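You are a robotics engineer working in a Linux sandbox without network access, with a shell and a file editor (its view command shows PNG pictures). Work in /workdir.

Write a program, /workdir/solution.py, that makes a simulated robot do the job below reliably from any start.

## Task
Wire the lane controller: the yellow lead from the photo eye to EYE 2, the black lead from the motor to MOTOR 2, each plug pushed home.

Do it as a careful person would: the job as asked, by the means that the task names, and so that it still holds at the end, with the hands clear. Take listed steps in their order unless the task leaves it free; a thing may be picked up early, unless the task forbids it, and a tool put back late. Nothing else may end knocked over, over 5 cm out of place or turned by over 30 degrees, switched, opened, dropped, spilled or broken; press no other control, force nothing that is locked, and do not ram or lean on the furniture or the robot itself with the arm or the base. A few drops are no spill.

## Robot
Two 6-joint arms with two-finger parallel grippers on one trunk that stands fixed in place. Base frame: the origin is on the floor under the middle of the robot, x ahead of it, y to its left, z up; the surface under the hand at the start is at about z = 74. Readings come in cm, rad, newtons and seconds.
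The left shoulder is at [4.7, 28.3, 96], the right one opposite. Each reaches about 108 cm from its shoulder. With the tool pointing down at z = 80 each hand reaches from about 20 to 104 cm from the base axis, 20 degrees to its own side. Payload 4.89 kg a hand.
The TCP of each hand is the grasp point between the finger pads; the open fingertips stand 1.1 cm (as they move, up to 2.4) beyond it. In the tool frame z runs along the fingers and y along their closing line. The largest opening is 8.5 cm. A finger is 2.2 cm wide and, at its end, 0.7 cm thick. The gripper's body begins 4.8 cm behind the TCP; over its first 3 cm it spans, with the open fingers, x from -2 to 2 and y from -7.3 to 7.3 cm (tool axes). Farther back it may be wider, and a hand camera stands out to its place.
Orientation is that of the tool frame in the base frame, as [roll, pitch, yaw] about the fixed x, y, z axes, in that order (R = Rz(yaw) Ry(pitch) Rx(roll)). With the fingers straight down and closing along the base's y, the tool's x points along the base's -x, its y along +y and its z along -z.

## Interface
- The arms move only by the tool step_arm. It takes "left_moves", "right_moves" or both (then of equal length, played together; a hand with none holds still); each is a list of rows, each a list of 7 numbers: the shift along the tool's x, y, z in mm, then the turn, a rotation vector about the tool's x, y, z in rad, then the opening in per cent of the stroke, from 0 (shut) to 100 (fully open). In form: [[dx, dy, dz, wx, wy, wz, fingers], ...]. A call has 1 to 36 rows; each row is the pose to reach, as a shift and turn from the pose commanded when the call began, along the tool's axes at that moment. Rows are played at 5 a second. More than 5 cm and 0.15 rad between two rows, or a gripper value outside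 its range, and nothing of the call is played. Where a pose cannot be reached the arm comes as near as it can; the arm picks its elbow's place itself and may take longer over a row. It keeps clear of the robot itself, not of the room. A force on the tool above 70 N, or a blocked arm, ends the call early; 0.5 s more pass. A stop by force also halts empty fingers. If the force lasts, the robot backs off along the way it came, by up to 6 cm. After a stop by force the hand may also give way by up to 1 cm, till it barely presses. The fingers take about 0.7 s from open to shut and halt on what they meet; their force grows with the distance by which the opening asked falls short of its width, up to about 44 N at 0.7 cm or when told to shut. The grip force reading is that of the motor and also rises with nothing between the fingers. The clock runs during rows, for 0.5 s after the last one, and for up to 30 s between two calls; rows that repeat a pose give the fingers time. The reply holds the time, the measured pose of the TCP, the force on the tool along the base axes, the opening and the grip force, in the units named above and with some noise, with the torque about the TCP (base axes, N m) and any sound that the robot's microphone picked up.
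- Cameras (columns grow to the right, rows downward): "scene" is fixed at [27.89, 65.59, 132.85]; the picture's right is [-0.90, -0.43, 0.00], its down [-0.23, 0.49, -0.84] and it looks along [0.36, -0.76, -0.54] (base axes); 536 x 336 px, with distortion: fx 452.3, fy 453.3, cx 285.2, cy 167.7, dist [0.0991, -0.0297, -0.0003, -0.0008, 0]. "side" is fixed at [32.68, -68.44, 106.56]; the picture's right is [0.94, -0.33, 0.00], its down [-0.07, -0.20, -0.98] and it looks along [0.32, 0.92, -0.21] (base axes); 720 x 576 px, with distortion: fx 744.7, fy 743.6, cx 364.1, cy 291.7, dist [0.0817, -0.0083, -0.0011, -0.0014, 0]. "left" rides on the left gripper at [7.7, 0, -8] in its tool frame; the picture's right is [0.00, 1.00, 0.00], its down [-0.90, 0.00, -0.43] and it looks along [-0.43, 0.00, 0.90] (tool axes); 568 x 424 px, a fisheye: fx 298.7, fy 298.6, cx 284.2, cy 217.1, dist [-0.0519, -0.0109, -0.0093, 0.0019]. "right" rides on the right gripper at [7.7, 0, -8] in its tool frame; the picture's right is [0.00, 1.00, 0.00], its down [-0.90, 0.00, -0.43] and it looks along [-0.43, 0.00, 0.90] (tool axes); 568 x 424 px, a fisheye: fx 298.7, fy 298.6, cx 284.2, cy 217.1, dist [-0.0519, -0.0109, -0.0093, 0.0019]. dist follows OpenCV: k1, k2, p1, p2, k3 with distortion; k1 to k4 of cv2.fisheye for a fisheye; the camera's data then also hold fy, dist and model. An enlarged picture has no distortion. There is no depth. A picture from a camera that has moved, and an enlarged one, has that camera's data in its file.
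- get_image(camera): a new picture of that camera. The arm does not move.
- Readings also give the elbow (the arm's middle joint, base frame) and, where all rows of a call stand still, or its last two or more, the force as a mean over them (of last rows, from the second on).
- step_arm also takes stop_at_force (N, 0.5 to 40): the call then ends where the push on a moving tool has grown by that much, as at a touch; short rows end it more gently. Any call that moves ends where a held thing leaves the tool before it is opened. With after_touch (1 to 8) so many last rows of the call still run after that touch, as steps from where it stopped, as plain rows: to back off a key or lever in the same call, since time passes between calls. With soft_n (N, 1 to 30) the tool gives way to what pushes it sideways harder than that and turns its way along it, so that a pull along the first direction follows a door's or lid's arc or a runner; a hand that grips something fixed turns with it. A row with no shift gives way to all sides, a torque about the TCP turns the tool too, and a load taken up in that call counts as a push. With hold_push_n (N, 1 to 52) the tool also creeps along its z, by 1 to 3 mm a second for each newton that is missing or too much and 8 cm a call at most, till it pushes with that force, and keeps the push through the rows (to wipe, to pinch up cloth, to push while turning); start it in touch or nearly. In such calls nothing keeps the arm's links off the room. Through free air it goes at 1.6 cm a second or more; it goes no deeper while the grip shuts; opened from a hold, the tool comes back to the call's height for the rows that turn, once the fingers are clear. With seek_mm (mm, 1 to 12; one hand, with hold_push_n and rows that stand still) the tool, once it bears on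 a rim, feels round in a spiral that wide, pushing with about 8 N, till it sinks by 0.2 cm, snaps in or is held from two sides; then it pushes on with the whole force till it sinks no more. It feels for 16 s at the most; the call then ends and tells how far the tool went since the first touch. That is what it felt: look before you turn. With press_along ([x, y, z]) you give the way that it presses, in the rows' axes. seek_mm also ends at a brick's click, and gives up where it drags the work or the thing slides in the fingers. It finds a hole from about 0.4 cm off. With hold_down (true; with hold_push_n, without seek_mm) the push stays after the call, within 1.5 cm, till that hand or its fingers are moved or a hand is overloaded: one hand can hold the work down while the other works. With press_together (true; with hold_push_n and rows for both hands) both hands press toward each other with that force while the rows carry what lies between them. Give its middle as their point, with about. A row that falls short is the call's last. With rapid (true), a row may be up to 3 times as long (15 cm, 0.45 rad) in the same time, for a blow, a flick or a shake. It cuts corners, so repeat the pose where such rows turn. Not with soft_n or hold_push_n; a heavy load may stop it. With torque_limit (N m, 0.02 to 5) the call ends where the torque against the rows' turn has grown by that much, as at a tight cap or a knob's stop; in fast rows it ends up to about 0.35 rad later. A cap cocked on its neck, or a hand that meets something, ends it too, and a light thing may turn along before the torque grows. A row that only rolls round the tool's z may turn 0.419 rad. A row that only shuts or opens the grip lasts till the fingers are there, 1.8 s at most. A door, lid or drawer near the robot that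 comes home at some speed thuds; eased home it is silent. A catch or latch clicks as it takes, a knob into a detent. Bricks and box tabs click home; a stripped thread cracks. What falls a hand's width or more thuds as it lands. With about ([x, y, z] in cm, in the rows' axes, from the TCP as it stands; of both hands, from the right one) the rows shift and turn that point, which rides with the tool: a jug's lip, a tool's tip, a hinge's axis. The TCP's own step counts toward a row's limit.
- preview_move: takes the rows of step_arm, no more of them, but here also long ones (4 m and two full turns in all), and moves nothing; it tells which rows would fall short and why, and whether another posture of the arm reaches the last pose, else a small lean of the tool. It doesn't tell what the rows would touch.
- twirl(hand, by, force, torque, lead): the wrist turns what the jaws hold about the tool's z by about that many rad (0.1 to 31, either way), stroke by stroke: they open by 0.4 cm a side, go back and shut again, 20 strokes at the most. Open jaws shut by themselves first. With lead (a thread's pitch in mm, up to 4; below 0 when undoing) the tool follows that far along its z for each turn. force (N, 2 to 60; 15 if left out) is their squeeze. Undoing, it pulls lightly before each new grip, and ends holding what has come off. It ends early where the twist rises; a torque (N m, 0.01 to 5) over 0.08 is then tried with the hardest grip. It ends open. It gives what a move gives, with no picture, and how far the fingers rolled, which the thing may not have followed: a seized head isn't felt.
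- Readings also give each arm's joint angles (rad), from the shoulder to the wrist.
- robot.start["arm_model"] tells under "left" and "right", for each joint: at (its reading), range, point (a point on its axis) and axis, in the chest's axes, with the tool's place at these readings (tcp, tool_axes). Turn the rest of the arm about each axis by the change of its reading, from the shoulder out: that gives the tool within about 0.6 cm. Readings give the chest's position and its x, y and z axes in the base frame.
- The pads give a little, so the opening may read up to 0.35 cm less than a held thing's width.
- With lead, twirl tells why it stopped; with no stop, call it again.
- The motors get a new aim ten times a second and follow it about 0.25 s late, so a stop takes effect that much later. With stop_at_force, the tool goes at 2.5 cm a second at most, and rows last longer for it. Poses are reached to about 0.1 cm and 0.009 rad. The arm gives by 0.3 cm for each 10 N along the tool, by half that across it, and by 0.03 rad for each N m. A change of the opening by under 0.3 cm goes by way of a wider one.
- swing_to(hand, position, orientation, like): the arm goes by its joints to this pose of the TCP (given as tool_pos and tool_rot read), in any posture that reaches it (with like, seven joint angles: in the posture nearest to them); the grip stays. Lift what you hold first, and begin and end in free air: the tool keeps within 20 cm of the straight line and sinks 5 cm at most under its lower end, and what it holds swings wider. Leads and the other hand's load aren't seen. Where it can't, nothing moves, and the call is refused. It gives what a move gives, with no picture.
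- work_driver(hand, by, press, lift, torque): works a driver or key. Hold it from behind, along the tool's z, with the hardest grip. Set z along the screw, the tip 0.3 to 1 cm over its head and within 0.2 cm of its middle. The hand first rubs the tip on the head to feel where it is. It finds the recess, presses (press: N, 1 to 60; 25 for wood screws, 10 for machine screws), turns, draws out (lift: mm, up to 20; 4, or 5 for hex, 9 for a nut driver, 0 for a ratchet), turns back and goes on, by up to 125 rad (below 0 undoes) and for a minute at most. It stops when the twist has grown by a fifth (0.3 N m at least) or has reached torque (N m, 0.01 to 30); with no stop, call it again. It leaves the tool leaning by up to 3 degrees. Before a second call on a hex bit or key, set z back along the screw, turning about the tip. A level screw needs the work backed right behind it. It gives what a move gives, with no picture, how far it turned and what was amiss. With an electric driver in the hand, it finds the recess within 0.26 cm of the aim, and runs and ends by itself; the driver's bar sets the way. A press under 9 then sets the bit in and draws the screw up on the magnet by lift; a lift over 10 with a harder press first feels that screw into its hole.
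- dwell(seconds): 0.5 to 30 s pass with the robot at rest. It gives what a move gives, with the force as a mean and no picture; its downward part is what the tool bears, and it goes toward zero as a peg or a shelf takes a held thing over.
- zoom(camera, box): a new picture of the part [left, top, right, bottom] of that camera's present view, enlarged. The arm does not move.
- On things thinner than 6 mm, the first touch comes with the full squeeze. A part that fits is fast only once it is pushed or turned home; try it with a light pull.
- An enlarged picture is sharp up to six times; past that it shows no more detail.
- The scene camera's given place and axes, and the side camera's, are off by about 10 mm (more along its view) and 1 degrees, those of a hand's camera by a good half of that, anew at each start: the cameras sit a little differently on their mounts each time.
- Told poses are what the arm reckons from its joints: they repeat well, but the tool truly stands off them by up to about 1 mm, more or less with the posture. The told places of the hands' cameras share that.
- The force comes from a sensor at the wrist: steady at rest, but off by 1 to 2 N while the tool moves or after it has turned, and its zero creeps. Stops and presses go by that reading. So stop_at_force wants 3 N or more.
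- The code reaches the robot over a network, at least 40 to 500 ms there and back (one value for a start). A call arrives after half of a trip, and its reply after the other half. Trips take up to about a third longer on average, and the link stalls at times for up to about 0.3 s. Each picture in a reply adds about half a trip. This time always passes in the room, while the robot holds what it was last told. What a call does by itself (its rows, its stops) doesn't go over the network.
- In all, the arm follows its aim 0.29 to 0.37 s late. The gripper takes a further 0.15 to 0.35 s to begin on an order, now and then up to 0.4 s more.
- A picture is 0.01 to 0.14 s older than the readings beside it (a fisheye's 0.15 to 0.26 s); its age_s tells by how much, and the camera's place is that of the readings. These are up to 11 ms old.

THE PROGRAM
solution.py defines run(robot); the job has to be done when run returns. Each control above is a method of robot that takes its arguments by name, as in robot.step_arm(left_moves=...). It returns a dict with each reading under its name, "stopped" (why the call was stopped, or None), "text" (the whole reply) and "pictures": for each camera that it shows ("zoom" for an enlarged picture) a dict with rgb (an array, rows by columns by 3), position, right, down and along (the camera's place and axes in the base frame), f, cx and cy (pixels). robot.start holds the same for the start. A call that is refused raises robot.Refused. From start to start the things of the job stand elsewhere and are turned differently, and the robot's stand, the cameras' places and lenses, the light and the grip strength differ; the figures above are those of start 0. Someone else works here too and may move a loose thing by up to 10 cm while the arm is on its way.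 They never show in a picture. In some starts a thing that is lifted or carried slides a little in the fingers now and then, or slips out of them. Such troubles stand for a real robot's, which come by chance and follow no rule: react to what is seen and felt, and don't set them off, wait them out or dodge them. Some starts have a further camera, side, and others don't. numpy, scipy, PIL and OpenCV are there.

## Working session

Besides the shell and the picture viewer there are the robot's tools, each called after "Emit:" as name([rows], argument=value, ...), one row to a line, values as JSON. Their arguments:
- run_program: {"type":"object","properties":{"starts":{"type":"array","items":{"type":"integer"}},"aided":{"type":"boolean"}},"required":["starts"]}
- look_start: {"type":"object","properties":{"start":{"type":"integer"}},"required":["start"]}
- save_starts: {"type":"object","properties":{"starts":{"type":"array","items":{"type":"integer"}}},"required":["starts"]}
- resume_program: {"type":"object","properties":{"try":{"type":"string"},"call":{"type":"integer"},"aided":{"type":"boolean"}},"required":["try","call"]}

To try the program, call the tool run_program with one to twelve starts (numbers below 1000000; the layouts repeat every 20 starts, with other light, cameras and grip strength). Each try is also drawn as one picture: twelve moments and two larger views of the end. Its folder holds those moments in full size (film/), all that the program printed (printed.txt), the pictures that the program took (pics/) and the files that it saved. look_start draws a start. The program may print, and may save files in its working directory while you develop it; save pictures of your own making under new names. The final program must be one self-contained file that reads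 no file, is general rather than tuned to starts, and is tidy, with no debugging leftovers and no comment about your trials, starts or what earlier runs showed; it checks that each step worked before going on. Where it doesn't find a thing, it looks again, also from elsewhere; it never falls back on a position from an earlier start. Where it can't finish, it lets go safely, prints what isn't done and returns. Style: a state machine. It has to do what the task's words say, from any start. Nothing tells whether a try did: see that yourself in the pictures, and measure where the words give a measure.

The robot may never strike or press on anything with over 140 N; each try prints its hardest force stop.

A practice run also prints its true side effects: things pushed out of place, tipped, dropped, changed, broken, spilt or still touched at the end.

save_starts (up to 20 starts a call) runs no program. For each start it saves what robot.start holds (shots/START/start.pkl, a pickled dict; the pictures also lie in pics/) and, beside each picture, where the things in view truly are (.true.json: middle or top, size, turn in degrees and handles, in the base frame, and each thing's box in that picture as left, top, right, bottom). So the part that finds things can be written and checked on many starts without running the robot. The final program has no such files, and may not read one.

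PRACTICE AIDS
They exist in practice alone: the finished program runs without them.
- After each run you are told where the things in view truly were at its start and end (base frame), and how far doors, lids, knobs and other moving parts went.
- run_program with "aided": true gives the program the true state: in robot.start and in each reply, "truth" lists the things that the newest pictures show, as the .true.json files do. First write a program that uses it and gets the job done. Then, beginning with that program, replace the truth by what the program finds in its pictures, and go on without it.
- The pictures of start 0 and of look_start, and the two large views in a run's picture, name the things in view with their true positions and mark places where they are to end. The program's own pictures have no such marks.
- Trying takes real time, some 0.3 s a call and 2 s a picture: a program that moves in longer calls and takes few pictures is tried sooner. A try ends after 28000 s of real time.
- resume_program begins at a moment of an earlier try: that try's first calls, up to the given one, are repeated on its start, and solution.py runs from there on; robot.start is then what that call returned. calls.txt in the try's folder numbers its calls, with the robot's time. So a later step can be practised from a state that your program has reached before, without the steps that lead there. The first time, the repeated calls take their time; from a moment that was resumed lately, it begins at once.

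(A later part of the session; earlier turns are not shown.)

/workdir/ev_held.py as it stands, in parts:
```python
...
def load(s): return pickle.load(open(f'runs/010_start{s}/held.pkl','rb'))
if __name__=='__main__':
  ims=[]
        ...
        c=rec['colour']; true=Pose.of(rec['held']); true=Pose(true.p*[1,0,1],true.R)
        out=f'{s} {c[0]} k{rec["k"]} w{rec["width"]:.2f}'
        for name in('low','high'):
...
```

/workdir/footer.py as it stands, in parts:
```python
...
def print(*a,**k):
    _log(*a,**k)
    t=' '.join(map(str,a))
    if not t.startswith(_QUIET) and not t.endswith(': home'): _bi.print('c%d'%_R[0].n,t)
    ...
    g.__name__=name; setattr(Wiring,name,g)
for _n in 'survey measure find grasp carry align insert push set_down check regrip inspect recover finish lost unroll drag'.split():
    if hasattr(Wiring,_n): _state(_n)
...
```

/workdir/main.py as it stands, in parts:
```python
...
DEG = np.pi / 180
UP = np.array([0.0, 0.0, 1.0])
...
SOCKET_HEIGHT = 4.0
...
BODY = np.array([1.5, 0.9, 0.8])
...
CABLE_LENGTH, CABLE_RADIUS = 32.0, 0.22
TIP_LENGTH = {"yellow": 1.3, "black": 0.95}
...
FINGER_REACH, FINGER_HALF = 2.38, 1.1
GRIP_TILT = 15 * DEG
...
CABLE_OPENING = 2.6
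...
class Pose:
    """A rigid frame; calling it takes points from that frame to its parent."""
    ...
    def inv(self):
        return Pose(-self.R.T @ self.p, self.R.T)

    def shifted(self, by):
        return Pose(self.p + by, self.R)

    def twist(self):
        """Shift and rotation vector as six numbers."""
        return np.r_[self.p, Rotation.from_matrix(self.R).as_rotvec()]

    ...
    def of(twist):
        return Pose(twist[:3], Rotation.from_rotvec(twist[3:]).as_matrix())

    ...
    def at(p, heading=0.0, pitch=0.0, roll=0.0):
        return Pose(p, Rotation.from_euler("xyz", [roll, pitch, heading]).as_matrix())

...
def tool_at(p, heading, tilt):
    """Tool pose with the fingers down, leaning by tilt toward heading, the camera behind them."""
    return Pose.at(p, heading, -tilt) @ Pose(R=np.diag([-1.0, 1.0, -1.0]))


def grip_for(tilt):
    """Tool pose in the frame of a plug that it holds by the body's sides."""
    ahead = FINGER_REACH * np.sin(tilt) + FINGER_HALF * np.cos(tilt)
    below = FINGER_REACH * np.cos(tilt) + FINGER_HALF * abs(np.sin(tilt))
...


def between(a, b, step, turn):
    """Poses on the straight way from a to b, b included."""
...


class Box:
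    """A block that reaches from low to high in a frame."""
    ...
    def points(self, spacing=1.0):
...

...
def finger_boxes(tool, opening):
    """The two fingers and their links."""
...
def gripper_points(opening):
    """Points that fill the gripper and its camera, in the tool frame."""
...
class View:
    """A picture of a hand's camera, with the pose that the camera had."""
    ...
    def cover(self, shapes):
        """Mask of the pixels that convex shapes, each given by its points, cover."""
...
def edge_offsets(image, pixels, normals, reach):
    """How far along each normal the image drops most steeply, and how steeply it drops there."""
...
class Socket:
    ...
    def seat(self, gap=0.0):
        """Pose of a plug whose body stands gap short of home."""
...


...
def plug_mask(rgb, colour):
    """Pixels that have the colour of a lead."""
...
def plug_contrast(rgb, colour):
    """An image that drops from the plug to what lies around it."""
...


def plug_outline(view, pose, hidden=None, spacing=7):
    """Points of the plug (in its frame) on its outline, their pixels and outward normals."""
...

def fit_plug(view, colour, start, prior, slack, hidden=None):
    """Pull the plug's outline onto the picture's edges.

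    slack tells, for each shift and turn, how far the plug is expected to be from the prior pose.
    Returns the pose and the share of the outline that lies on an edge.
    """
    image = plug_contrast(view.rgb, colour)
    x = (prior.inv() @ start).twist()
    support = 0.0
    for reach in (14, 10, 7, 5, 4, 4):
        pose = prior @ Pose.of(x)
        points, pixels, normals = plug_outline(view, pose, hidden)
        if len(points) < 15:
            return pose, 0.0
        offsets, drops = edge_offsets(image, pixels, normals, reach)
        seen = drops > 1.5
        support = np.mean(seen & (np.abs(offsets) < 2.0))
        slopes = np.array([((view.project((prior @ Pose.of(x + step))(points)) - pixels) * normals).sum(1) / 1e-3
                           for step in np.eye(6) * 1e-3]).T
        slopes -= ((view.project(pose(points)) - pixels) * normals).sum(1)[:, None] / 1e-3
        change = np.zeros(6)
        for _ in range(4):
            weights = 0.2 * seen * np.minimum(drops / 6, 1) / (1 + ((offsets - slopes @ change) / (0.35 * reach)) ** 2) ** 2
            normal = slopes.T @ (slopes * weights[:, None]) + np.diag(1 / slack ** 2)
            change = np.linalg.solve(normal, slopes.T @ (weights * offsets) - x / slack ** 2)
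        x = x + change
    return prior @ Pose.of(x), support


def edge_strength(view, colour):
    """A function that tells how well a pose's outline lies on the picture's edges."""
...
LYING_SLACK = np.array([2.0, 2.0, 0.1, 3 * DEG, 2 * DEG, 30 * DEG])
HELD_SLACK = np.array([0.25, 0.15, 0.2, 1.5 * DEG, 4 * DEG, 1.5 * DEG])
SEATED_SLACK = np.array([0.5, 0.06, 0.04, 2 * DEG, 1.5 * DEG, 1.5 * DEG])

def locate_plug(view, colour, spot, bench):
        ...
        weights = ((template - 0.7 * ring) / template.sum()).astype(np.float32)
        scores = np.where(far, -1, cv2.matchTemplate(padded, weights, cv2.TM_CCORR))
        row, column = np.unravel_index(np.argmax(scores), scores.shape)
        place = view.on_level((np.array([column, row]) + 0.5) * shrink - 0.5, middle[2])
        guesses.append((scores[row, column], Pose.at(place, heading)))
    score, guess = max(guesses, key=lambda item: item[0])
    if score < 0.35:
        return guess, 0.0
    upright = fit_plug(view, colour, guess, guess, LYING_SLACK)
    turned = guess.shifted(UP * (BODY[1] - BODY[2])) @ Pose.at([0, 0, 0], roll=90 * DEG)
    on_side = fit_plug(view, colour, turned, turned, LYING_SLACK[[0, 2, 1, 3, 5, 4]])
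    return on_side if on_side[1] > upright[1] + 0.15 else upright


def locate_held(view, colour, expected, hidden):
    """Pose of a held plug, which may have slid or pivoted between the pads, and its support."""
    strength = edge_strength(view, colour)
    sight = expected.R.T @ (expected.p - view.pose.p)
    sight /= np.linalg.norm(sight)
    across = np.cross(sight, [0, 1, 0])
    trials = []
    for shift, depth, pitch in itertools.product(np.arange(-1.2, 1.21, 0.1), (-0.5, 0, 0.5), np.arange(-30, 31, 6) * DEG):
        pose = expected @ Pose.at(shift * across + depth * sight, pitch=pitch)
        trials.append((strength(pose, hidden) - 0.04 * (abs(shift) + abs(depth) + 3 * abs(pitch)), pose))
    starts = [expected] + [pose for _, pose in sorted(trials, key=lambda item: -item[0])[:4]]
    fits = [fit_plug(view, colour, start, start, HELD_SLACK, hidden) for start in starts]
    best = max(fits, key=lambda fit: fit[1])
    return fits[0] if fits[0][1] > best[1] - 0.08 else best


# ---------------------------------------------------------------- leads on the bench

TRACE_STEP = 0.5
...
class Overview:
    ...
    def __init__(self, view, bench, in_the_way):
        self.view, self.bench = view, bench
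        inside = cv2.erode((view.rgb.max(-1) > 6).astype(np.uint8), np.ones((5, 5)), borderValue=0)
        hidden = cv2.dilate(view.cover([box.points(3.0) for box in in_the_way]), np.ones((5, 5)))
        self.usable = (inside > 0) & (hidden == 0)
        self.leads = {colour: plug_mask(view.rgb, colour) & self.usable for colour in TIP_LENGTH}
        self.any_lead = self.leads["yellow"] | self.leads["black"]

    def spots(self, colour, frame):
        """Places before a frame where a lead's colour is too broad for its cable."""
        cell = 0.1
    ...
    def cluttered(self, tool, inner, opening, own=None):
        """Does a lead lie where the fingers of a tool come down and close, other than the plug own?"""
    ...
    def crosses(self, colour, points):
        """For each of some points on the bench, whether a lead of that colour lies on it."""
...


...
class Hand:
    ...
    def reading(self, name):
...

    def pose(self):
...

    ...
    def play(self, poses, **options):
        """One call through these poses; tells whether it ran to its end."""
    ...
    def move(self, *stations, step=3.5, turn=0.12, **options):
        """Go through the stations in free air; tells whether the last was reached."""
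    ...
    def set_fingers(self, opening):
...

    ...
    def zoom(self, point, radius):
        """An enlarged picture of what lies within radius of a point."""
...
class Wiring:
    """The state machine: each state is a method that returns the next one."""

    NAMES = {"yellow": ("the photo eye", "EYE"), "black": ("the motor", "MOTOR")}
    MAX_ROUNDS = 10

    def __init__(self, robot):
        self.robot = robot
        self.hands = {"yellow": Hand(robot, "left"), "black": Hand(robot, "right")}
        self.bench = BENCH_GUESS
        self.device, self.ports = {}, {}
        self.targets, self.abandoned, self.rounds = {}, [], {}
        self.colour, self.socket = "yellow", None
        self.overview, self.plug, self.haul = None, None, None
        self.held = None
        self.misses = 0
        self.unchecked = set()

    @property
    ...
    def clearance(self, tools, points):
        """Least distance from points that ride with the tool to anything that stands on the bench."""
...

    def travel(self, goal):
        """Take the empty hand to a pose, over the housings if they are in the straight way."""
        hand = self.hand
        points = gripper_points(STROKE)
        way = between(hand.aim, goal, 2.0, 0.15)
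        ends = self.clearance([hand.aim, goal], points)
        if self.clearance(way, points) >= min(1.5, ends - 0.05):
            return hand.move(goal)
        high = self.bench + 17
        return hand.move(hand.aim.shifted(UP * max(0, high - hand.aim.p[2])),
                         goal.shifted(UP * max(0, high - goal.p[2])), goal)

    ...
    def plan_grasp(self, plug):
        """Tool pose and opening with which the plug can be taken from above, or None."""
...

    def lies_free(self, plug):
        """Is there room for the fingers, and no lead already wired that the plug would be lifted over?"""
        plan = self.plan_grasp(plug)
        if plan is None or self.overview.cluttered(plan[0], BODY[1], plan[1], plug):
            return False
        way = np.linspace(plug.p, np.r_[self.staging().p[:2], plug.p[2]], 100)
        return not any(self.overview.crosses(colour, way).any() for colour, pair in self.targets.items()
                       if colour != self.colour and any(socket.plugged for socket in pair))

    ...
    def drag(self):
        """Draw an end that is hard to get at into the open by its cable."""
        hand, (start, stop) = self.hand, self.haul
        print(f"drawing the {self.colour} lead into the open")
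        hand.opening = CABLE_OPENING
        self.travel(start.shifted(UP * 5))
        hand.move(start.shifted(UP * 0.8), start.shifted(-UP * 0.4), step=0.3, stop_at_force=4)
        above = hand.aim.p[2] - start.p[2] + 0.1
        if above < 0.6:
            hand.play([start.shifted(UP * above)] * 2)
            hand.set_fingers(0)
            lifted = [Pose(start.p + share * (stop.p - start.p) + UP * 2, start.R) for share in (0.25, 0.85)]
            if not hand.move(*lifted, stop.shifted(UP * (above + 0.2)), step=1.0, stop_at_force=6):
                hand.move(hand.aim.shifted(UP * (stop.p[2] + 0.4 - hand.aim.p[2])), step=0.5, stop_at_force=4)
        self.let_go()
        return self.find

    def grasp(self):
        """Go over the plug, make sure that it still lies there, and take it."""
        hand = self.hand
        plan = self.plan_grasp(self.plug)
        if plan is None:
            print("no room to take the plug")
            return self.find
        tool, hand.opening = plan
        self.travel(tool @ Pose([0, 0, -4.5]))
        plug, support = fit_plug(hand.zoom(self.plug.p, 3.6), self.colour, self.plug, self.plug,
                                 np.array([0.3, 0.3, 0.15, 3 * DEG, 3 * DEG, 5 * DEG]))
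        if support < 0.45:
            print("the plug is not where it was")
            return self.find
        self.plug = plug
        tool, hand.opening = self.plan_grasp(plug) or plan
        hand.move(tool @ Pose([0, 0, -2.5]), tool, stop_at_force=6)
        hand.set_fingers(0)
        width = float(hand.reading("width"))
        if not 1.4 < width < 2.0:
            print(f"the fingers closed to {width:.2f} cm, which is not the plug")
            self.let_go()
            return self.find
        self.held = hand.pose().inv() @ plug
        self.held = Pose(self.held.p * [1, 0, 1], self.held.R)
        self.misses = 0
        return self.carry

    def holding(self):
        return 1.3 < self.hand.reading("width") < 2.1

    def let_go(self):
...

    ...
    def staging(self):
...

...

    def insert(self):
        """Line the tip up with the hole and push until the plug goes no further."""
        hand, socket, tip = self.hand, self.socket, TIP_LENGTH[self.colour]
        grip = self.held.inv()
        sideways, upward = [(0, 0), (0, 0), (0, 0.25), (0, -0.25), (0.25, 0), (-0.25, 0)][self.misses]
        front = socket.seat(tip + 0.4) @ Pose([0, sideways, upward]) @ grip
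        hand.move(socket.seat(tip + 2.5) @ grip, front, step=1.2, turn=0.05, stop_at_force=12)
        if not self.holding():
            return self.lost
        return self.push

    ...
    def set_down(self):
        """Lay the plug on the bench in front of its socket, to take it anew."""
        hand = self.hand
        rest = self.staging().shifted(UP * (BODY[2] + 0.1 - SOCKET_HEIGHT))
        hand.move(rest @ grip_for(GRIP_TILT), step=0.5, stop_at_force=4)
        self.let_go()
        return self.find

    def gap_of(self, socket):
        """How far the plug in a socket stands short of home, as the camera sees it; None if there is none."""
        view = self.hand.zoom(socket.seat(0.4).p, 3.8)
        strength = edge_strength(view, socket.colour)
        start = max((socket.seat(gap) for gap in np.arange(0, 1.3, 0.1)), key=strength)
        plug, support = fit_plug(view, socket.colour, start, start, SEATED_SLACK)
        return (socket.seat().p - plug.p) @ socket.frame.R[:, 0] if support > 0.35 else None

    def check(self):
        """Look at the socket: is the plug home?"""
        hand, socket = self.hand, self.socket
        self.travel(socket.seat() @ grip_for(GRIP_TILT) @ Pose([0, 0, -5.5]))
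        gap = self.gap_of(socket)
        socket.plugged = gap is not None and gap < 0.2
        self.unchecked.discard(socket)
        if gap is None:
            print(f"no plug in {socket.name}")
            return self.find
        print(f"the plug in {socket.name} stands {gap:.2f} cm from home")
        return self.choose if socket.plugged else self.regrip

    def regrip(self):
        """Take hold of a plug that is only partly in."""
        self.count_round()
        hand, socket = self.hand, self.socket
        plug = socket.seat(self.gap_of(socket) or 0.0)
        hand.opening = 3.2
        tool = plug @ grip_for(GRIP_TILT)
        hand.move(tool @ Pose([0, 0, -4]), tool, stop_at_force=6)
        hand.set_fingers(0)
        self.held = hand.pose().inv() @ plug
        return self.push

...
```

View /workdir/view/a.png

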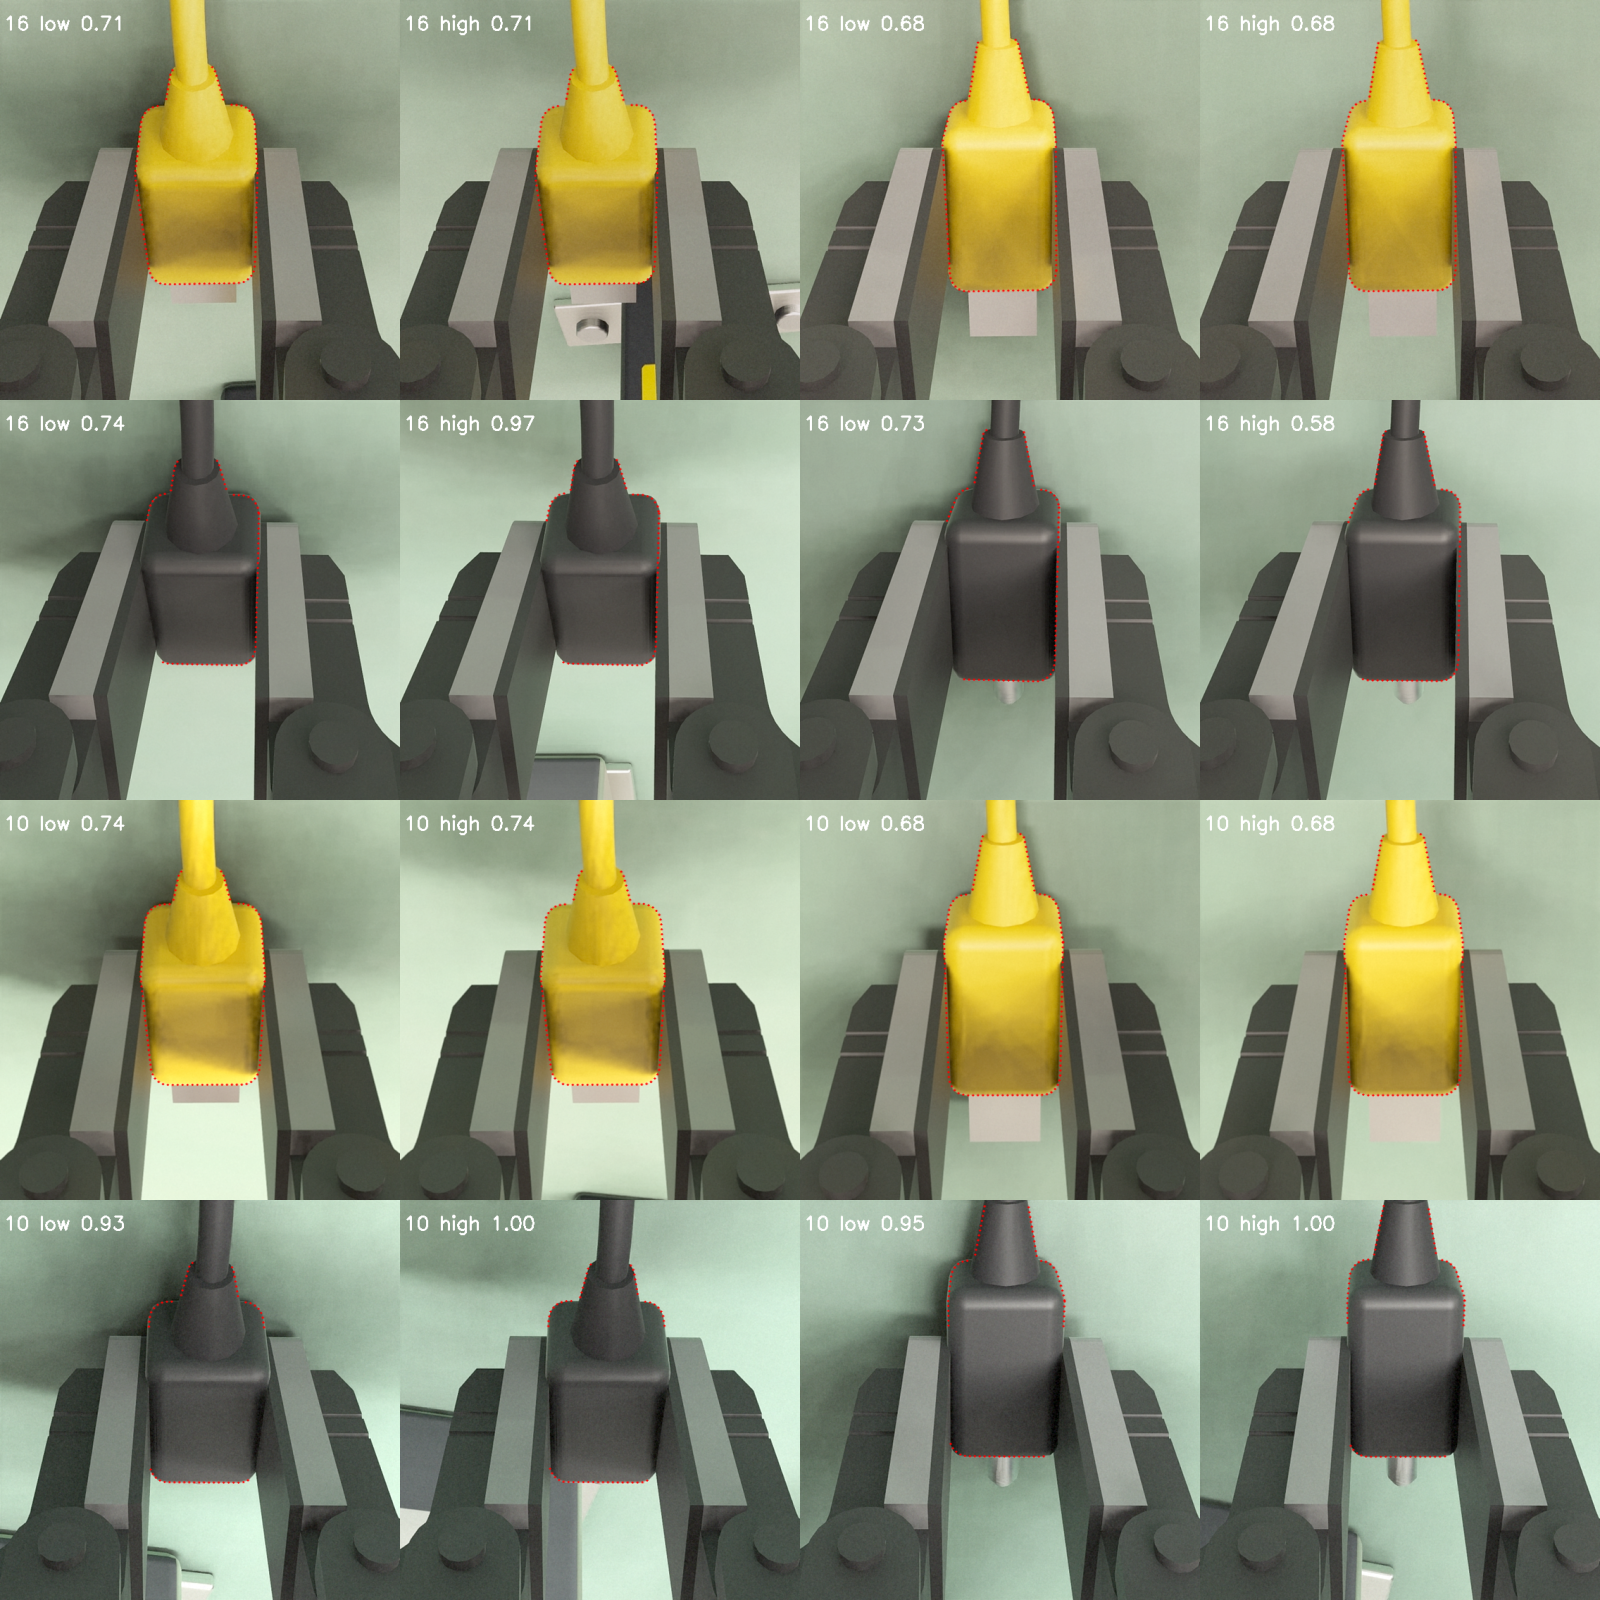

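```bash
cd /workdir && cat > ev2.py <<'E'
from ev_held import *
import itertools
from multiprocessing import Pool
SL=np.array([0.5,0.02,0.5,0.3*DEG,8*DEG,0.3*DEG])
def quality(view,colour,pose,hid):
    image=plug_contrast(view.rgb,colour)
    _,px,n=plug_outline(view,pose,hid,4)
    if len(px)<15: return 0
    o,d=edge_offsets(image,px,n,5)
    return np.mean((d>1.5)/(1+(o/1.5)**2))
def est(view,colour,expected,hid):
    strength=edge_strength(view,colour)
    sight=expected.R.T@(expected.p-view.pose.p); sight[1]=0; sight/=np.linalg.norm(sight); across=np.cross(sight,[0,1,0])
    fits=[]
    for pitch in np.arange(-30,31,10)*DEG:
        c=[expected@Pose.at(s*across+d*sight,pitch=pitch) for s in np.arange(-1.2,1.21,0.1) for d in(-0.6,0,0.6)]
        st=max(c,key=lambda p:strength(p,hid))
        p,sup=fit_plug(view,colour,st,st,SL,hid); p,sup=fit_plug(view,colour,p,p,SL,hid)
        fits.append((p,sup,quality(view,colour,p,hid)))
    return fits
def mask(view,tool,w): return view.cover([box.points(3.0) for box in finger_boxes(tool, w)[:4]])
def job(a):
    s,i=a; rec=load(s)[i]
    c=rec['colour']; true=Pose.of(rec['held']); true=Pose(true.p*[1,0,1],true.R)
    pic,vp,tp,truth=rec['low']; view=View(pic,Pose.of(vp)); tool=Pose.of(tp)
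    out=f'{s} {c[0]} k{rec["k"]}'
    for W in (1.7,1.4):
        pic,vp,tp,truth=rec['low']; view=View(pic,Pose.of(vp)); tool=Pose.of(tp)
        p,sup=fit_plug(view,c,tool@true,tool@true,HELD_SLACK,mask(view,tool,W)); d=((tool@true).inv()@p).twist()*[0,1,0,1,0,1]
        pic,vp,tp,truth=rec['high']; view=View(pic,Pose.of(vp)); tool=Pose.of(tp)
        exp=tool@grip_for(GRIP_TILT).inv()@Pose.of(d); t0=time.process_time()
        fits=est(view,c,exp,mask(view,tool,W)); p,sup,q=max(fits,key=lambda f:f[2])
        e=((tool@true).inv()@p); tip=e([2.8,0,0])-[2.8,0,0]
        others=[f[2] for f in fits if abs((p.inv()@f[0]).twist()[4])>5*DEG]
        out+=f' | sup {sup:.2f} q {q:.2f} next {max(others,default=0):.2f} e {e.p[[0,2]]} pitch {np.degrees(e.twist()[4]):5.1f} tipz {tip[2]:5.2f} ({time.process_time()-t0:.1f}s)'
    return out
if __name__=='__main__':
    for o in Pool(4).map(job,[(s,i) for s in(3,16,10,5) for i in range(12)]): print(o)
E
nproc; OMP_NUM_THREADS=1 OPENBLAS_NUM_THREADS=1 python3 ev2.py
```

```text
2
3 y k0 | sup 1.00 q 0.97 next 0.65 e [ 0.12 -0.06] pitch  -0.6 tipz -0.03 (0.6s) | sup 1.00 q 0.97 next 0.67 e [ 0.12 -0.06] pitch  -0.6 tipz -0.03 (0.6s)
3 y k1 | sup 1.00 q 0.92 next 0.81 e [ 0.02 -0.05] pitch  -0.2 tipz -0.04 (0.6s) | sup 1.00 q 0.92 next 0.87 e [ 0.03 -0.06] pitch  -0.5 tipz -0.04 (0.6s)
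3 y k2 | sup 1.00 q 0.97 next 0.59 e [ 0.04 -0.03] pitch  -0.4 tipz -0.01 (0.6s) | sup 1.00 q 0.97 next 0.71 e [ 0.03 -0.02] pitch  -0.4 tipz -0.01 (0.6s)
3 y k3 | sup 1.00 q 0.91 next 0.69 e [-0.09 -0.05] pitch  -1.1 tipz  0.01 (0.6s) | sup 1.00 q 0.90 next 0.68 e [-0.09 -0.05] pitch  -1.5 tipz  0.02 (0.7s)
3 y k4 | sup 0.19 q 0.18 next 0.16 e [-0.18 -0.95] pitch  10.7 tipz -1.48 (0.7s) | sup 0.21 q 0.20 next 0.17 e [-0.18 -0.95] pitch  10.7 tipz -1.48 (0.7s)
3 y k5 | sup 1.00 q 0.96 next 0.68 e [ 0.04 -0.08] pitch  -0.8 tipz -0.05 (0.6s) | sup 1.00 q 0.96 next 0.70 e [ 0.03 -0.08] pitch  -0.7 tipz -0.04 (0.6s)
3 b k0 | sup 1.00 q 0.91 next 0.38 e [-0.08 -0.09] pitch  -1.2 tipz -0.03 (0.6s) | sup 1.00 q 0.91 next 0.63 e [-0.08 -0.09] pitch  -1.2 tipz -0.03 (0.6s)
3 b k1 | sup 1.00 q 0.92 next 0.78 e [-0.15 -0.12] pitch  -1.2 tipz -0.07 (0.6s) | sup 1.00 q 0.91 next 0.80 e [-0.15 -0.12] pitch  -1.2 tipz -0.07 (0.6s)
3 b k2 | sup 1.00 q 0.95 next 0.51 e [-0.15 -0.05] pitch   0.5 tipz -0.07 (0.7s) | sup 1.00 q 0.96 next 0.62 e [-0.15 -0.05] pitch   0.5 tipz -0.07 (0.6s)
3 b k3 | sup 1.00 q 0.88 next 0.75 e [-0.25 -0.1 ] pitch  -2.4 tipz  0.02 (0.6s) | sup 1.00 q 0.88 next 0.75 e [-0.24 -0.1 ] pitch  -2.2 tipz  0.01 (0.6s)
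3 b k4 | sup 0.98 q 0.85 next 0.79 e [-0.01 -0.2 ] pitch  -3.0 tipz -0.05 (0.6s) | sup 0.97 q 0.89 next 0.78 e [0.27 0.39] pitch  36.1 tipz -1.26 (0.6s)
3 b k5 | sup 1.00 q 0.96 next 0.50 e [-0.12 -0.09] pitch  -0.9 tipz -0.04 (0.6s) | sup 1.00 q 0.96 next 0.49 e [-0.12 -0.09] pitch  -0.9 tipz -0.04 (0.6s)
16 y k0 | sup 0.92 q 0.87 next 0.54 e [ 0.02 -0.01] pitch   0.3 tipz -0.02 (0.6s) | sup 1.00 q 0.95 next 0.48 e [ 0.02 -0.01] pitch   0.3 tipz -0.02 (0.6s)
16 y k1 | sup 0.97 q 0.90 next 0.80 e [ 0.05 -0.06] pitch  -0.1 tipz -0.05 (0.6s) | sup 1.00 q 0.93 next 0.89 e [ 0.05 -0.06] pitch  -0.1 tipz -0.05 (0.6s)
16 y k2 | sup 0.94 q 0.91 next 0.58 e [0.06 0.01] pitch   0.1 tipz  0.00 (0.7s) | sup 1.00 q 0.98 next 0.39 e [0.06 0.01] pitch   0.1 tipz  0.01 (0.6s)
16 y k3 | sup 0.92 q 0.84 next 0.79 e [ 0.01 -0.1 ] pitch  -0.8 tipz -0.06 (0.6s) | sup 1.00 q 0.92 next 0.88 e [ 0.   -0.09] pitch  -0.5 tipz -0.07 (0.6s)
16 y k4 | sup 0.94 q 0.89 next 0.88 e [ 0.04 -0.09] pitch  -0.4 tipz -0.07 (0.7s) | sup 1.00 q 0.94 next 0.92 e [ 0.04 -0.09] pitch  -0.4 tipz -0.07 (0.7s)
16 y k5 | sup 0.90 q 0.86 next 0.51 e [ 0.04 -0.01] pitch   0.5 tipz -0.03 (0.6s) | sup 1.00 q 0.96 next 0.54 e [ 0.05 -0.02] pitch   0.3 tipz -0.03 (0.6s)
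16 b k0 | sup 0.97 q 0.79 next 0.64 e [ 0.   -0.08] pitch  -1.3 tipz -0.02 (0.6s) | sup 1.00 q 0.97 next 0.52 e [-0.07 -0.03] pitch  -0.4 tipz -0.01 (0.6s)
16 b k1 | sup 0.85 q 0.79 next 0.73 e [ 0.87 -0.23] pitch  32.5 tipz -1.74 (0.7s) | sup 1.00 q 0.89 next 0.88 e [-0.12 -0.04] pitch  -0.9 tipz -0.00 (0.7s)
16 b k2 | sup 0.87 q 0.80 next 0.49 e [-0.04 -0.04] pitch  -1.0 tipz  0.01 (0.7s) | sup 1.00 q 0.98 next 0.63 e [-0.09 -0.01] pitch  -0.5 tipz  0.01 (0.6s)
16 b k3 | sup 0.89 q 0.80 next 0.78 e [-0.11  0.72] pitch  40.8 tipz -1.11 (0.6s) | sup 0.93 q 0.90 next 0.88 e [-0.18  0.81] pitch  41.5 tipz -1.05 (0.6s)
16 b k4 | sup 0.89 q 0.83 next 0.76 e [0.39 0.29] pitch  34.7 tipz -1.30 (0.6s) | sup 1.00 q 0.94 next 0.65 e [-0.15 -0.07] pitch  -1.0 tipz -0.02 (0.6s)
16 b k5 | sup 0.82 q 0.78 next 0.47 e [-0.08 -0.05] pitch  -0.6 tipz -0.02 (0.6s) | sup 1.00 q 0.96 next 0.50 e [-0.11 -0.03] pitch  -0.2 tipz -0.02 (0.6s)
10 y k0 | sup 1.00 q 0.95 next 0.58 e [ 0.04 -0.06] pitch  -0.5 tipz -0.03 (0.6s) | sup 1.00 q 0.96 next 0.65 e [ 0.03 -0.05] pitch  -0.5 tipz -0.03 (0.7s)
10 y k1 | sup 1.00 q 0.93 next 0.80 e [-0.02 -0.04] pitch  -0.3 tipz -0.03 (0.6s) | sup 1.00 q 0.93 next 0.79 e [-0.02 -0.04] pitch  -0.3 tipz -0.03 (0.6s)
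10 y k2 | sup 1.00 q 0.94 next 0.43 e [ 0.03 -0.02] pitch  -0.3 tipz -0.01 (0.6s) | sup 1.00 q 0.94 next 0.48 e [ 0.02 -0.02] pitch  -0.3 tipz -0.01 (0.6s)
10 y k3 | sup 1.00 q 0.93 next 0.91 e [-0.06  0.02] pitch  -0.1 tipz  0.03 (0.6s) | sup 1.00 q 0.92 next 0.76 e [-0.06  0.02] pitch  -0.1 tipz  0.03 (0.6s)
10 y k4 | sup 1.00 q 0.94 next 0.79 e [ 0. -0.] pitch  -0.5 tipz  0.02 (0.6s) | sup 1.00 q 0.94 next 0.88 e [-0. -0.] pitch  -0.5 tipz  0.02 (0.6s)
10 y k5 | sup 1.00 q 0.95 next 0.48 e [-0.   -0.04] pitch  -0.7 tipz -0.01 (0.6s) | sup 1.00 q 0.96 next 0.51 e [-0.01 -0.04] pitch  -0.7 tipz -0.00 (0.6s)
10 b k0 | sup 1.00 q 0.91 next 0.80 e [-0.09 -0.01] pitch  -0.5 tipz  0.02 (0.6s) | sup 1.00 q 0.92 next 0.50 e [-0.1 -0. ] pitch  -0.5 tipz  0.02 (0.6s)
10 b k1 | sup 1.00 q 0.90 next 0.78 e [-0.17 -0.01] pitch  -1.2 tipz  0.05 (0.6s) | sup 1.00 q 0.90 next 0.88 e [-0.16 -0.01] pitch  -1.2 tipz  0.05 (0.6s)
10 b k2 | sup 1.00 q 0.96 next 0.51 e [-0.08 -0.04] pitch  -0.4 tipz -0.02 (0.6s) | sup 1.00 q 0.96 next 0.60 e [-0.09 -0.03] pitch  -0.4 tipz -0.02 (0.6s)
10 b k3 | sup 1.00 q 0.87 next 0.75 e [-0.22 -0.  ] pitch  -4.1 tipz  0.20 (0.6s) | sup 0.96 q 0.88 next 0.87 e [-0.25  0.02] pitch  -9.1 tipz  0.46 (0.6s)
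10 b k4 | sup 1.00 q 0.92 next 0.83 e [-0.16  0.01] pitch  -0.6 tipz  0.04 (0.6s) | sup 1.00 q 0.92 next 0.90 e [-0.16  0.01] pitch  -0.6 tipz  0.04 (0.6s)
10 b k5 | sup 1.00 q 0.96 next 0.50 e [-0.16 -0.05] pitch  -0.3 tipz -0.03 (0.6s) | sup 1.00 q 0.96 next 0.50 e [-0.16 -0.05] pitch  -0.4 tipz -0.03 (0.6s)
5 y k0 | sup 1.00 q 0.97 next 0.63 e [ 0.02 -0.03] pitch  -0.6 tipz -0.01 (0.6s) | sup 1.00 q 0.97 next 0.60 e [ 0.02 -0.03] pitch  -0.5 tipz -0.00 (0.6s)
5 y k1 | sup 1.00 q 0.94 next 0.77 e [-0.02  0.03] pitch  -0.0 tipz  0.03 (0.6s) | sup 1.00 q 0.94 next 0.85 e [-0.02  0.03] pitch  -0.0 tipz  0.03 (0.6s)
5 y k2 | sup 1.00 q 0.96 next 0.57 e [ 0.11 -0.05] pitch  -0.5 tipz -0.03 (0.6s) | sup 1.00 q 0.97 next 0.63 e [ 0.11 -0.06] pitch  -0.5 tipz -0.03 (0.7s)
5 y k3 | sup 1.00 q 0.92 next 0.60 e [-0.03 -0.4 ] pitch -11.2 tipz  0.14 (0.6s) | sup 1.00 q 0.92 next 0.59 e [-0.03 -0.4 ] pitch -11.1 tipz  0.14 (0.5s)
5 y k4 | sup 1.00 q 0.95 next 0.74 e [-0.    0.04] pitch  -0.3 tipz  0.06 (0.6s) | sup 1.00 q 0.95 next 0.65 e [-0.01  0.05] pitch  -0.2 tipz  0.06 (0.6s)
5 y k5 | sup 1.00 q 0.97 next 0.83 e [0.02 0.  ] pitch  -0.4 tipz  0.02 (0.6s) | sup 1.00 q 0.97 next 0.59 e [0.02 0.  ] pitch  -0.4 tipz  0.02 (0.6s)
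5 b k0 | sup 1.00 q 0.89 next 0.79 e [-0.1  -0.01] pitch  -0.3 tipz -0.00 (0.6s) | sup 1.00 q 0.93 next 0.93 e [-0.1  -0.01] pitch  -0.1 tipz -0.00 (0.5s)
5 b k1 | sup 0.97 q 0.88 next 0.78 e [-0.1  -0.01] pitch   0.1 tipz -0.02 (0.6s) | sup 0.98 q 0.88 next 0.82 e [-0.1  -0.01] pitch   0.1 tipz -0.01 (0.7s)
5 b k2 | sup 1.00 q 0.96 next 0.52 e [-0.09 -0.02] pitch  -0.1 tipz -0.02 (0.7s) | sup 1.00 q 0.97 next 0.50 e [-0.09 -0.02] pitch  -0.1 tipz -0.01 (0.6s)
5 b k3 | sup 0.96 q 0.87 next 0.87 e [-0.14 -0.03] pitch  -7.5 tipz  0.34 (0.6s) | sup 0.96 q 0.88 next 0.87 e [-0.15 -0.02] pitch  -8.4 tipz  0.39 (0.6s)
5 b k4 | sup 0.97 q 0.88 next 0.73 e [-0.1  -0.02] pitch  -0.7 tipz  0.01 (0.7s) | sup 1.00 q 0.91 next 0.80 e [-0.11 -0.02] pitch  -0.6 tipz  0.01 (0.5s)
5 b k5 | sup 1.00 q 0.91 next 0.66 e [-0.09  0.02] pitch  -0.4 tipz  0.04 (0.6s) | sup 1.00 q 0.93 next 0.75 e [-0.09  0.02] pitch  -0.3 tipz  0.04 (0.6s)
```

```bash
cd /workdir && cp main.py main_v2.py && python3 - <<'E'
s=open('main.py').read()
def rep(a,b,n=1):
    global s
    assert s.count(a)==n,(a,s.count(a))
    s=s.replace(a,b)
def cut(a,b,new):
    global s
    i=s.index(a); j=s.index(b,i)
    s=s[:i]+new+s[j:]
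rep("support = np.mean(seen & (np.abs(offsets) < 2.0))","support = np.mean(seen / (1 + (offsets / 1.5) ** 2))")
rep('''def fit_plug(view, colour, start, prior, slack, hidden=None):''','''def fit_plug(view, colour, prior, slack, hidden=None):''')
rep("    x = (prior.inv() @ start).twist()\n","    x = np.zeros(6)\n")
rep("fit_plug(view, colour, guess, guess, LYING_SLACK)","fit_plug(view, colour, guess, LYING_SLACK)")
rep("fit_plug(view, colour, turned, turned, LYING","fit_plug(view, colour, turned, LYING")
rep("fit_plug(view, socket.colour, start, start, SEATED_SLACK)","fit_plug(view, socket.colour, start, SEATED_SLACK)")
rep('''HELD_SLACK = np.array([0.25, 0.15, 0.2, 1.5 * DEG, 4 * DEG, 1.5 * DEG])
''','''NEAR_SLACK = np.array([0.3, 0.3, 0.15, 3 * DEG, 3 * DEG, 5 * DEG])
GRIPPED_SLACK = np.array([0.25, 0.15, 0.2, 1.5 * DEG, 4 * DEG, 1.5 * DEG])
SLIDING_SLACK = np.array([0.5, 0.02, 0.5, 0.3 * DEG, 8 * DEG, 0.3 * DEG])
''')
cut("def locate_held(","# ---------------------------------------------------------------- leads on",'''def locate_held(view, colour, expected, pads):
    """Pose of a held plug, which may have slid or pivoted between the pads, and its support."""
    strength = edge_strength(view, colour)
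    sight = expected.R.T @ (expected.p - view.pose.p) * [1, 0, 1]
    sight /= np.linalg.norm(sight)
    across = np.cross(sight, [0, 1, 0])
    starts = [expected]
    for pitch in np.arange(-30, 21, 10) * DEG:
        starts.append(max((expected @ Pose.at(shift * across + depth * sight, pitch=pitch)
                           for shift in np.arange(-1.2, 1.21, 0.1) for depth in (-0.6, 0, 0.6)),
                          key=lambda pose: strength(pose, pads)))
    fits = [fit_plug(view, colour, fit_plug(view, colour, start, SLIDING_SLACK, pads)[0], SLIDING_SLACK, pads)
            for start in starts]

    def merit(fit):
        change = (expected.inv() @ fit[0]).twist()
        return fit[1] - 0.05 * np.linalg.norm(change[:3]) - 0.3 * abs(change[4])

    return max(fits, key=merit)


''')
rep('''        self.leads = {colour: plug_mask(view.rgb, colour) & self.usable for colour in TIP_LENGTH}
        self.any_lead = self.leads["yellow"] | self.leads["black"]
''','''        self.leads = {colour: plug_mask(view.rgb, colour) & self.usable for colour in TIP_LENGTH}
        green = cv2.GaussianBlur(view.picture["rgb"][..., 1], (0, 0), 0.6)
        self.leads["black"] |= (green < 0.68 * cv2.medianBlur(green, 15)) & self.usable & ~self.leads["yellow"]
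        self.any_lead = self.leads["yellow"] | self.leads["black"]
''')
cut("    def lies_free(","    def grasp(self):",'''    def other_lead(self):
        return next(colour for colour in self.hands if colour != self.colour)

    def behind_wiring(self, point):
        """Would a plug be lifted over a lead already wired on its way from a point to the socket?"""
        way = np.linspace(point, np.r_[self.staging().p[:2], point[2]], 100)
        return (any(socket.plugged for socket in self.targets.get(self.other_lead(), []))
                and self.overview.crosses(self.other_lead(), way).any())

    def lies_free(self, plug):
        plan = self.plan_grasp(plug)
        return (plan is not None and not self.overview.cluttered(plan[0], BODY[1], plan[1], plug)
                and not self.behind_wiring(plug.p))

    def open_places(self):
        """Points before the socket where a plug would lie clear of the other lead, the nearest first."""
        around = Box(Pose(R=self.socket.frame.R), [-4, -3.5, 0], [3, 3.5, 0]).points(0.4)
        offsets = sorted(itertools.product((-10.5, -13, -16, -19), (0, -3, 3, -6, 6, -9, 9)), key=np.linalg.norm)
        places = [self.socket.frame([x, y, BODY[2] - SOCKET_HEIGHT]) for x, y in offsets]
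        return [place for place in places if not self.behind_wiring(place)
                and not self.overview.crosses(self.other_lead(), place + around).any()] or places

    def plan_drag(self, cable):
        """Tool poses where the cable is pinched and where it is let go, so that its end comes into the open."""
        partner, points, places = self.partner(), gripper_points(CABLE_OPENING), self.open_places()
        usable = range(6, min(len(cable) - 3, int(0.6 * CABLE_LENGTH / TRACE_STEP)))
        for k in usable[::2]:
            tangent = cable[k - 3] - cable[k + 3]
            heading = (np.arctan2(tangent[1], tangent[0]) + np.pi / 2) % np.pi - np.pi / 2
            start = tool_at(np.r_[cable[k, :2], self.bench + FINGER_REACH], heading, 0)
            if (self.behind_wiring(cable[k]) or self.overview.cluttered(start, 0.6, CABLE_OPENING)
                    or self.clearance([start, start.shifted(UP * 2.5), start.shifted(UP * 5)], points) < 0.5):
                continue
            for place in places:
                shift = (place - cable[0] - 2.7 * self.socket.frame.R[:, 0]) * [1, 1, 0]
                stop = start.shifted(shift)
                taut = partner.plugged and np.linalg.norm(stop.p - partner.frame.p) > CABLE_LENGTH - k * TRACE_STEP
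                if (np.linalg.norm(shift) > 4 and shift @ (cable[k] - cable[0]) > 0 and not taut
                        and self.clearance(between(start, stop, 2, 1), points) > 0.5):
                    return start, stop
        return None

    def drag(self):
        """Draw an end that is hard to get at into the open by its cable."""
        hand, (start, stop) = self.hand, self.haul
        print(f"drawing the {self.colour} lead into the open")
        hand.opening = CABLE_OPENING
        self.travel(start.shifted(UP * 5))
        hand.move(start.shifted(UP * 0.8), start.shifted(-UP * 0.4), step=0.3, stop_at_force=4)
        above = hand.aim.p[2] - start.p[2] + 0.1
        if above < 0.6:
            hand.play([start.shifted(UP * above)] * 2)
            hand.set_fingers(0)
            lifted = [Pose(start.p + share * (stop.p - start.p) + UP * 2, start.R) for share in (0.25, 0.85)]
            if not hand.move(*lifted, stop.shifted(UP * (above + 0.2)), step=1.0, stop_at_force=6):
                hand.move(hand.aim.shifted(UP * (stop.p[2] + 0.4 - hand.aim.p[2])), step=0.5, stop_at_force=4)
        self.let_go()
        return self.find

''')
cut("        plug, support = fit_plug(hand.zoom(self.plug.p, 3.6)","    def holding(self):",'''        plug, support = fit_plug(hand.zoom(self.plug.p, 3.6), self.colour, self.plug, NEAR_SLACK)
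        if support < 0.45:
            print("the plug is not where it was")
            return self.find
        self.plug = plug
        tool, hand.opening = self.plan_grasp(plug) or plan
        hand.move(tool @ Pose([0, 0, -2.5]), tool, stop_at_force=6)
        hand.set_fingers(0)
        width = float(hand.reading("width"))
        if abs(width - 2 * BODY[2]) < 0.09:
            return self.topple
        grip = (hand.pose().inv() @ Pose.at(plug.p, plug.heading, np.arcsin(-plug.R[2, 0])))
        self.held = Pose(grip.p * [1, 0, 1], grip.R)
        view, pads = self.view_of_grip()
        plug, support = fit_plug(view, self.colour, hand.pose() @ self.held, GRIPPED_SLACK, pads)
        if abs(width - 2 * BODY[1]) > 0.2 or support < 0.45:
            print(f"the fingers closed to {width:.2f} cm and do not hold the plug properly")
            self.let_go()
            return self.find
        self.held = hand.pose().inv() @ plug
        self.misses = 0
        return self.carry

    def view_of_grip(self):
        """An enlarged picture of the held plug, and the mask of the fingers in it."""
        tool = self.hand.pose()
        view = self.hand.zoom((tool @ self.held)([-0.4, 0, 0]), 2.9)
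        return view, view.cover([box.points(3.0) for box in finger_boxes(tool, 1.4)[:4]])

    def topple(self):
        """Tip a plug that lies on its side over, with a finger against its upper edge."""
        print("the plug lies on its side")
        hand, opening = self.hand, 4.6
        hand.set_fingers(3.2)
        hand.move(hand.aim.shifted(UP * 2), step=1.0)
        hand.opening = opening
        tool = tool_at(np.r_[self.plug.p[:2], self.bench + 1.3 + FINGER_REACH], self.plug.heading, 0)
        tool = tool @ Pose([0.3, 0, 0])
        sweeps = [tool @ Pose([0, side * (opening / 2 - BODY[2] + 1.3), 0]) for side in (1, -1)]
        room = [self.clearance([tool, sweep], gripper_points(opening)) for sweep in sweeps]
        if max(room) > 0.2:
            sweep = sweeps[self.rounds[self.socket] % 2 if min(room) > 0.2 else int(np.argmax(room))]
            hand.move(tool.shifted(UP * 1.5), tool, sweep, step=0.3, stop_at_force=5)
        hand.move(hand.aim.shifted(UP * 5))
        return self.find

''')
cut("        hand = self.hand\n        tool = hand.pose()\n        expected = tool @ self.held","    def insert(self):",'''        tool = self.hand.pose()
        view, pads = self.view_of_grip()
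        plug, support = locate_held(view, self.colour, tool @ self.held, pads)
        if support < 0.6:
            print("the plug is not seen well in the fingers")
            return self.set_down
        self.held = tool.inv() @ plug
        halfway = self.socket.seat(TIP_LENGTH[self.colour] / 2) @ self.held.inv()
        tilt = np.arcsin(halfway.R[:, 2] @ self.socket.frame.R[:, 0])
        if not -2 * DEG < tilt < 34 * DEG or self.clearance([halfway], gripper_points(2 * BODY[1])) < 0:
            print("the plug has shifted too far in the fingers")
            return self.set_down
        return self.insert

''')
cut("        rest = self.staging().shifted(UP * (BODY[2]","        self.let_go()\n        return self.find\n\n    def gap_of",'''        rest = Pose(self.open_places()[0] + UP * 0.05, self.socket.frame.R) @ self.held.inv()
        hand.move(rest.shifted(UP * (hand.aim.p[2] - rest.p[2])), step=1.6, turn=0.1)
        hand.move(rest, step=0.5, stop_at_force=4)
''')
rep("gap is not None and gap < 0.2","gap is not None and gap < (0.25 if socket in self.pushed_again else 0.1)")
rep("        self.unchecked = set()\n","        self.unchecked, self.pushed_again = set(), set()\n")
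rep('''        plug = socket.seat(self.gap_of(socket) or 0.0)
''','''        self.pushed_again.add(socket)
        plug = socket.seat(self.gap_of(socket) or 0.0)
''')
rep("MAX_ROUNDS = 10","MAX_ROUNDS = 12")
open('main.py','w').write(s)
f=open('footer.py').read().replace("unroll drag","topple drag")
open('footer.py','w').write(f)
E
cat main.py footer.py > solution.py; python3 -c "import solution"
```

```text
(no output)
```

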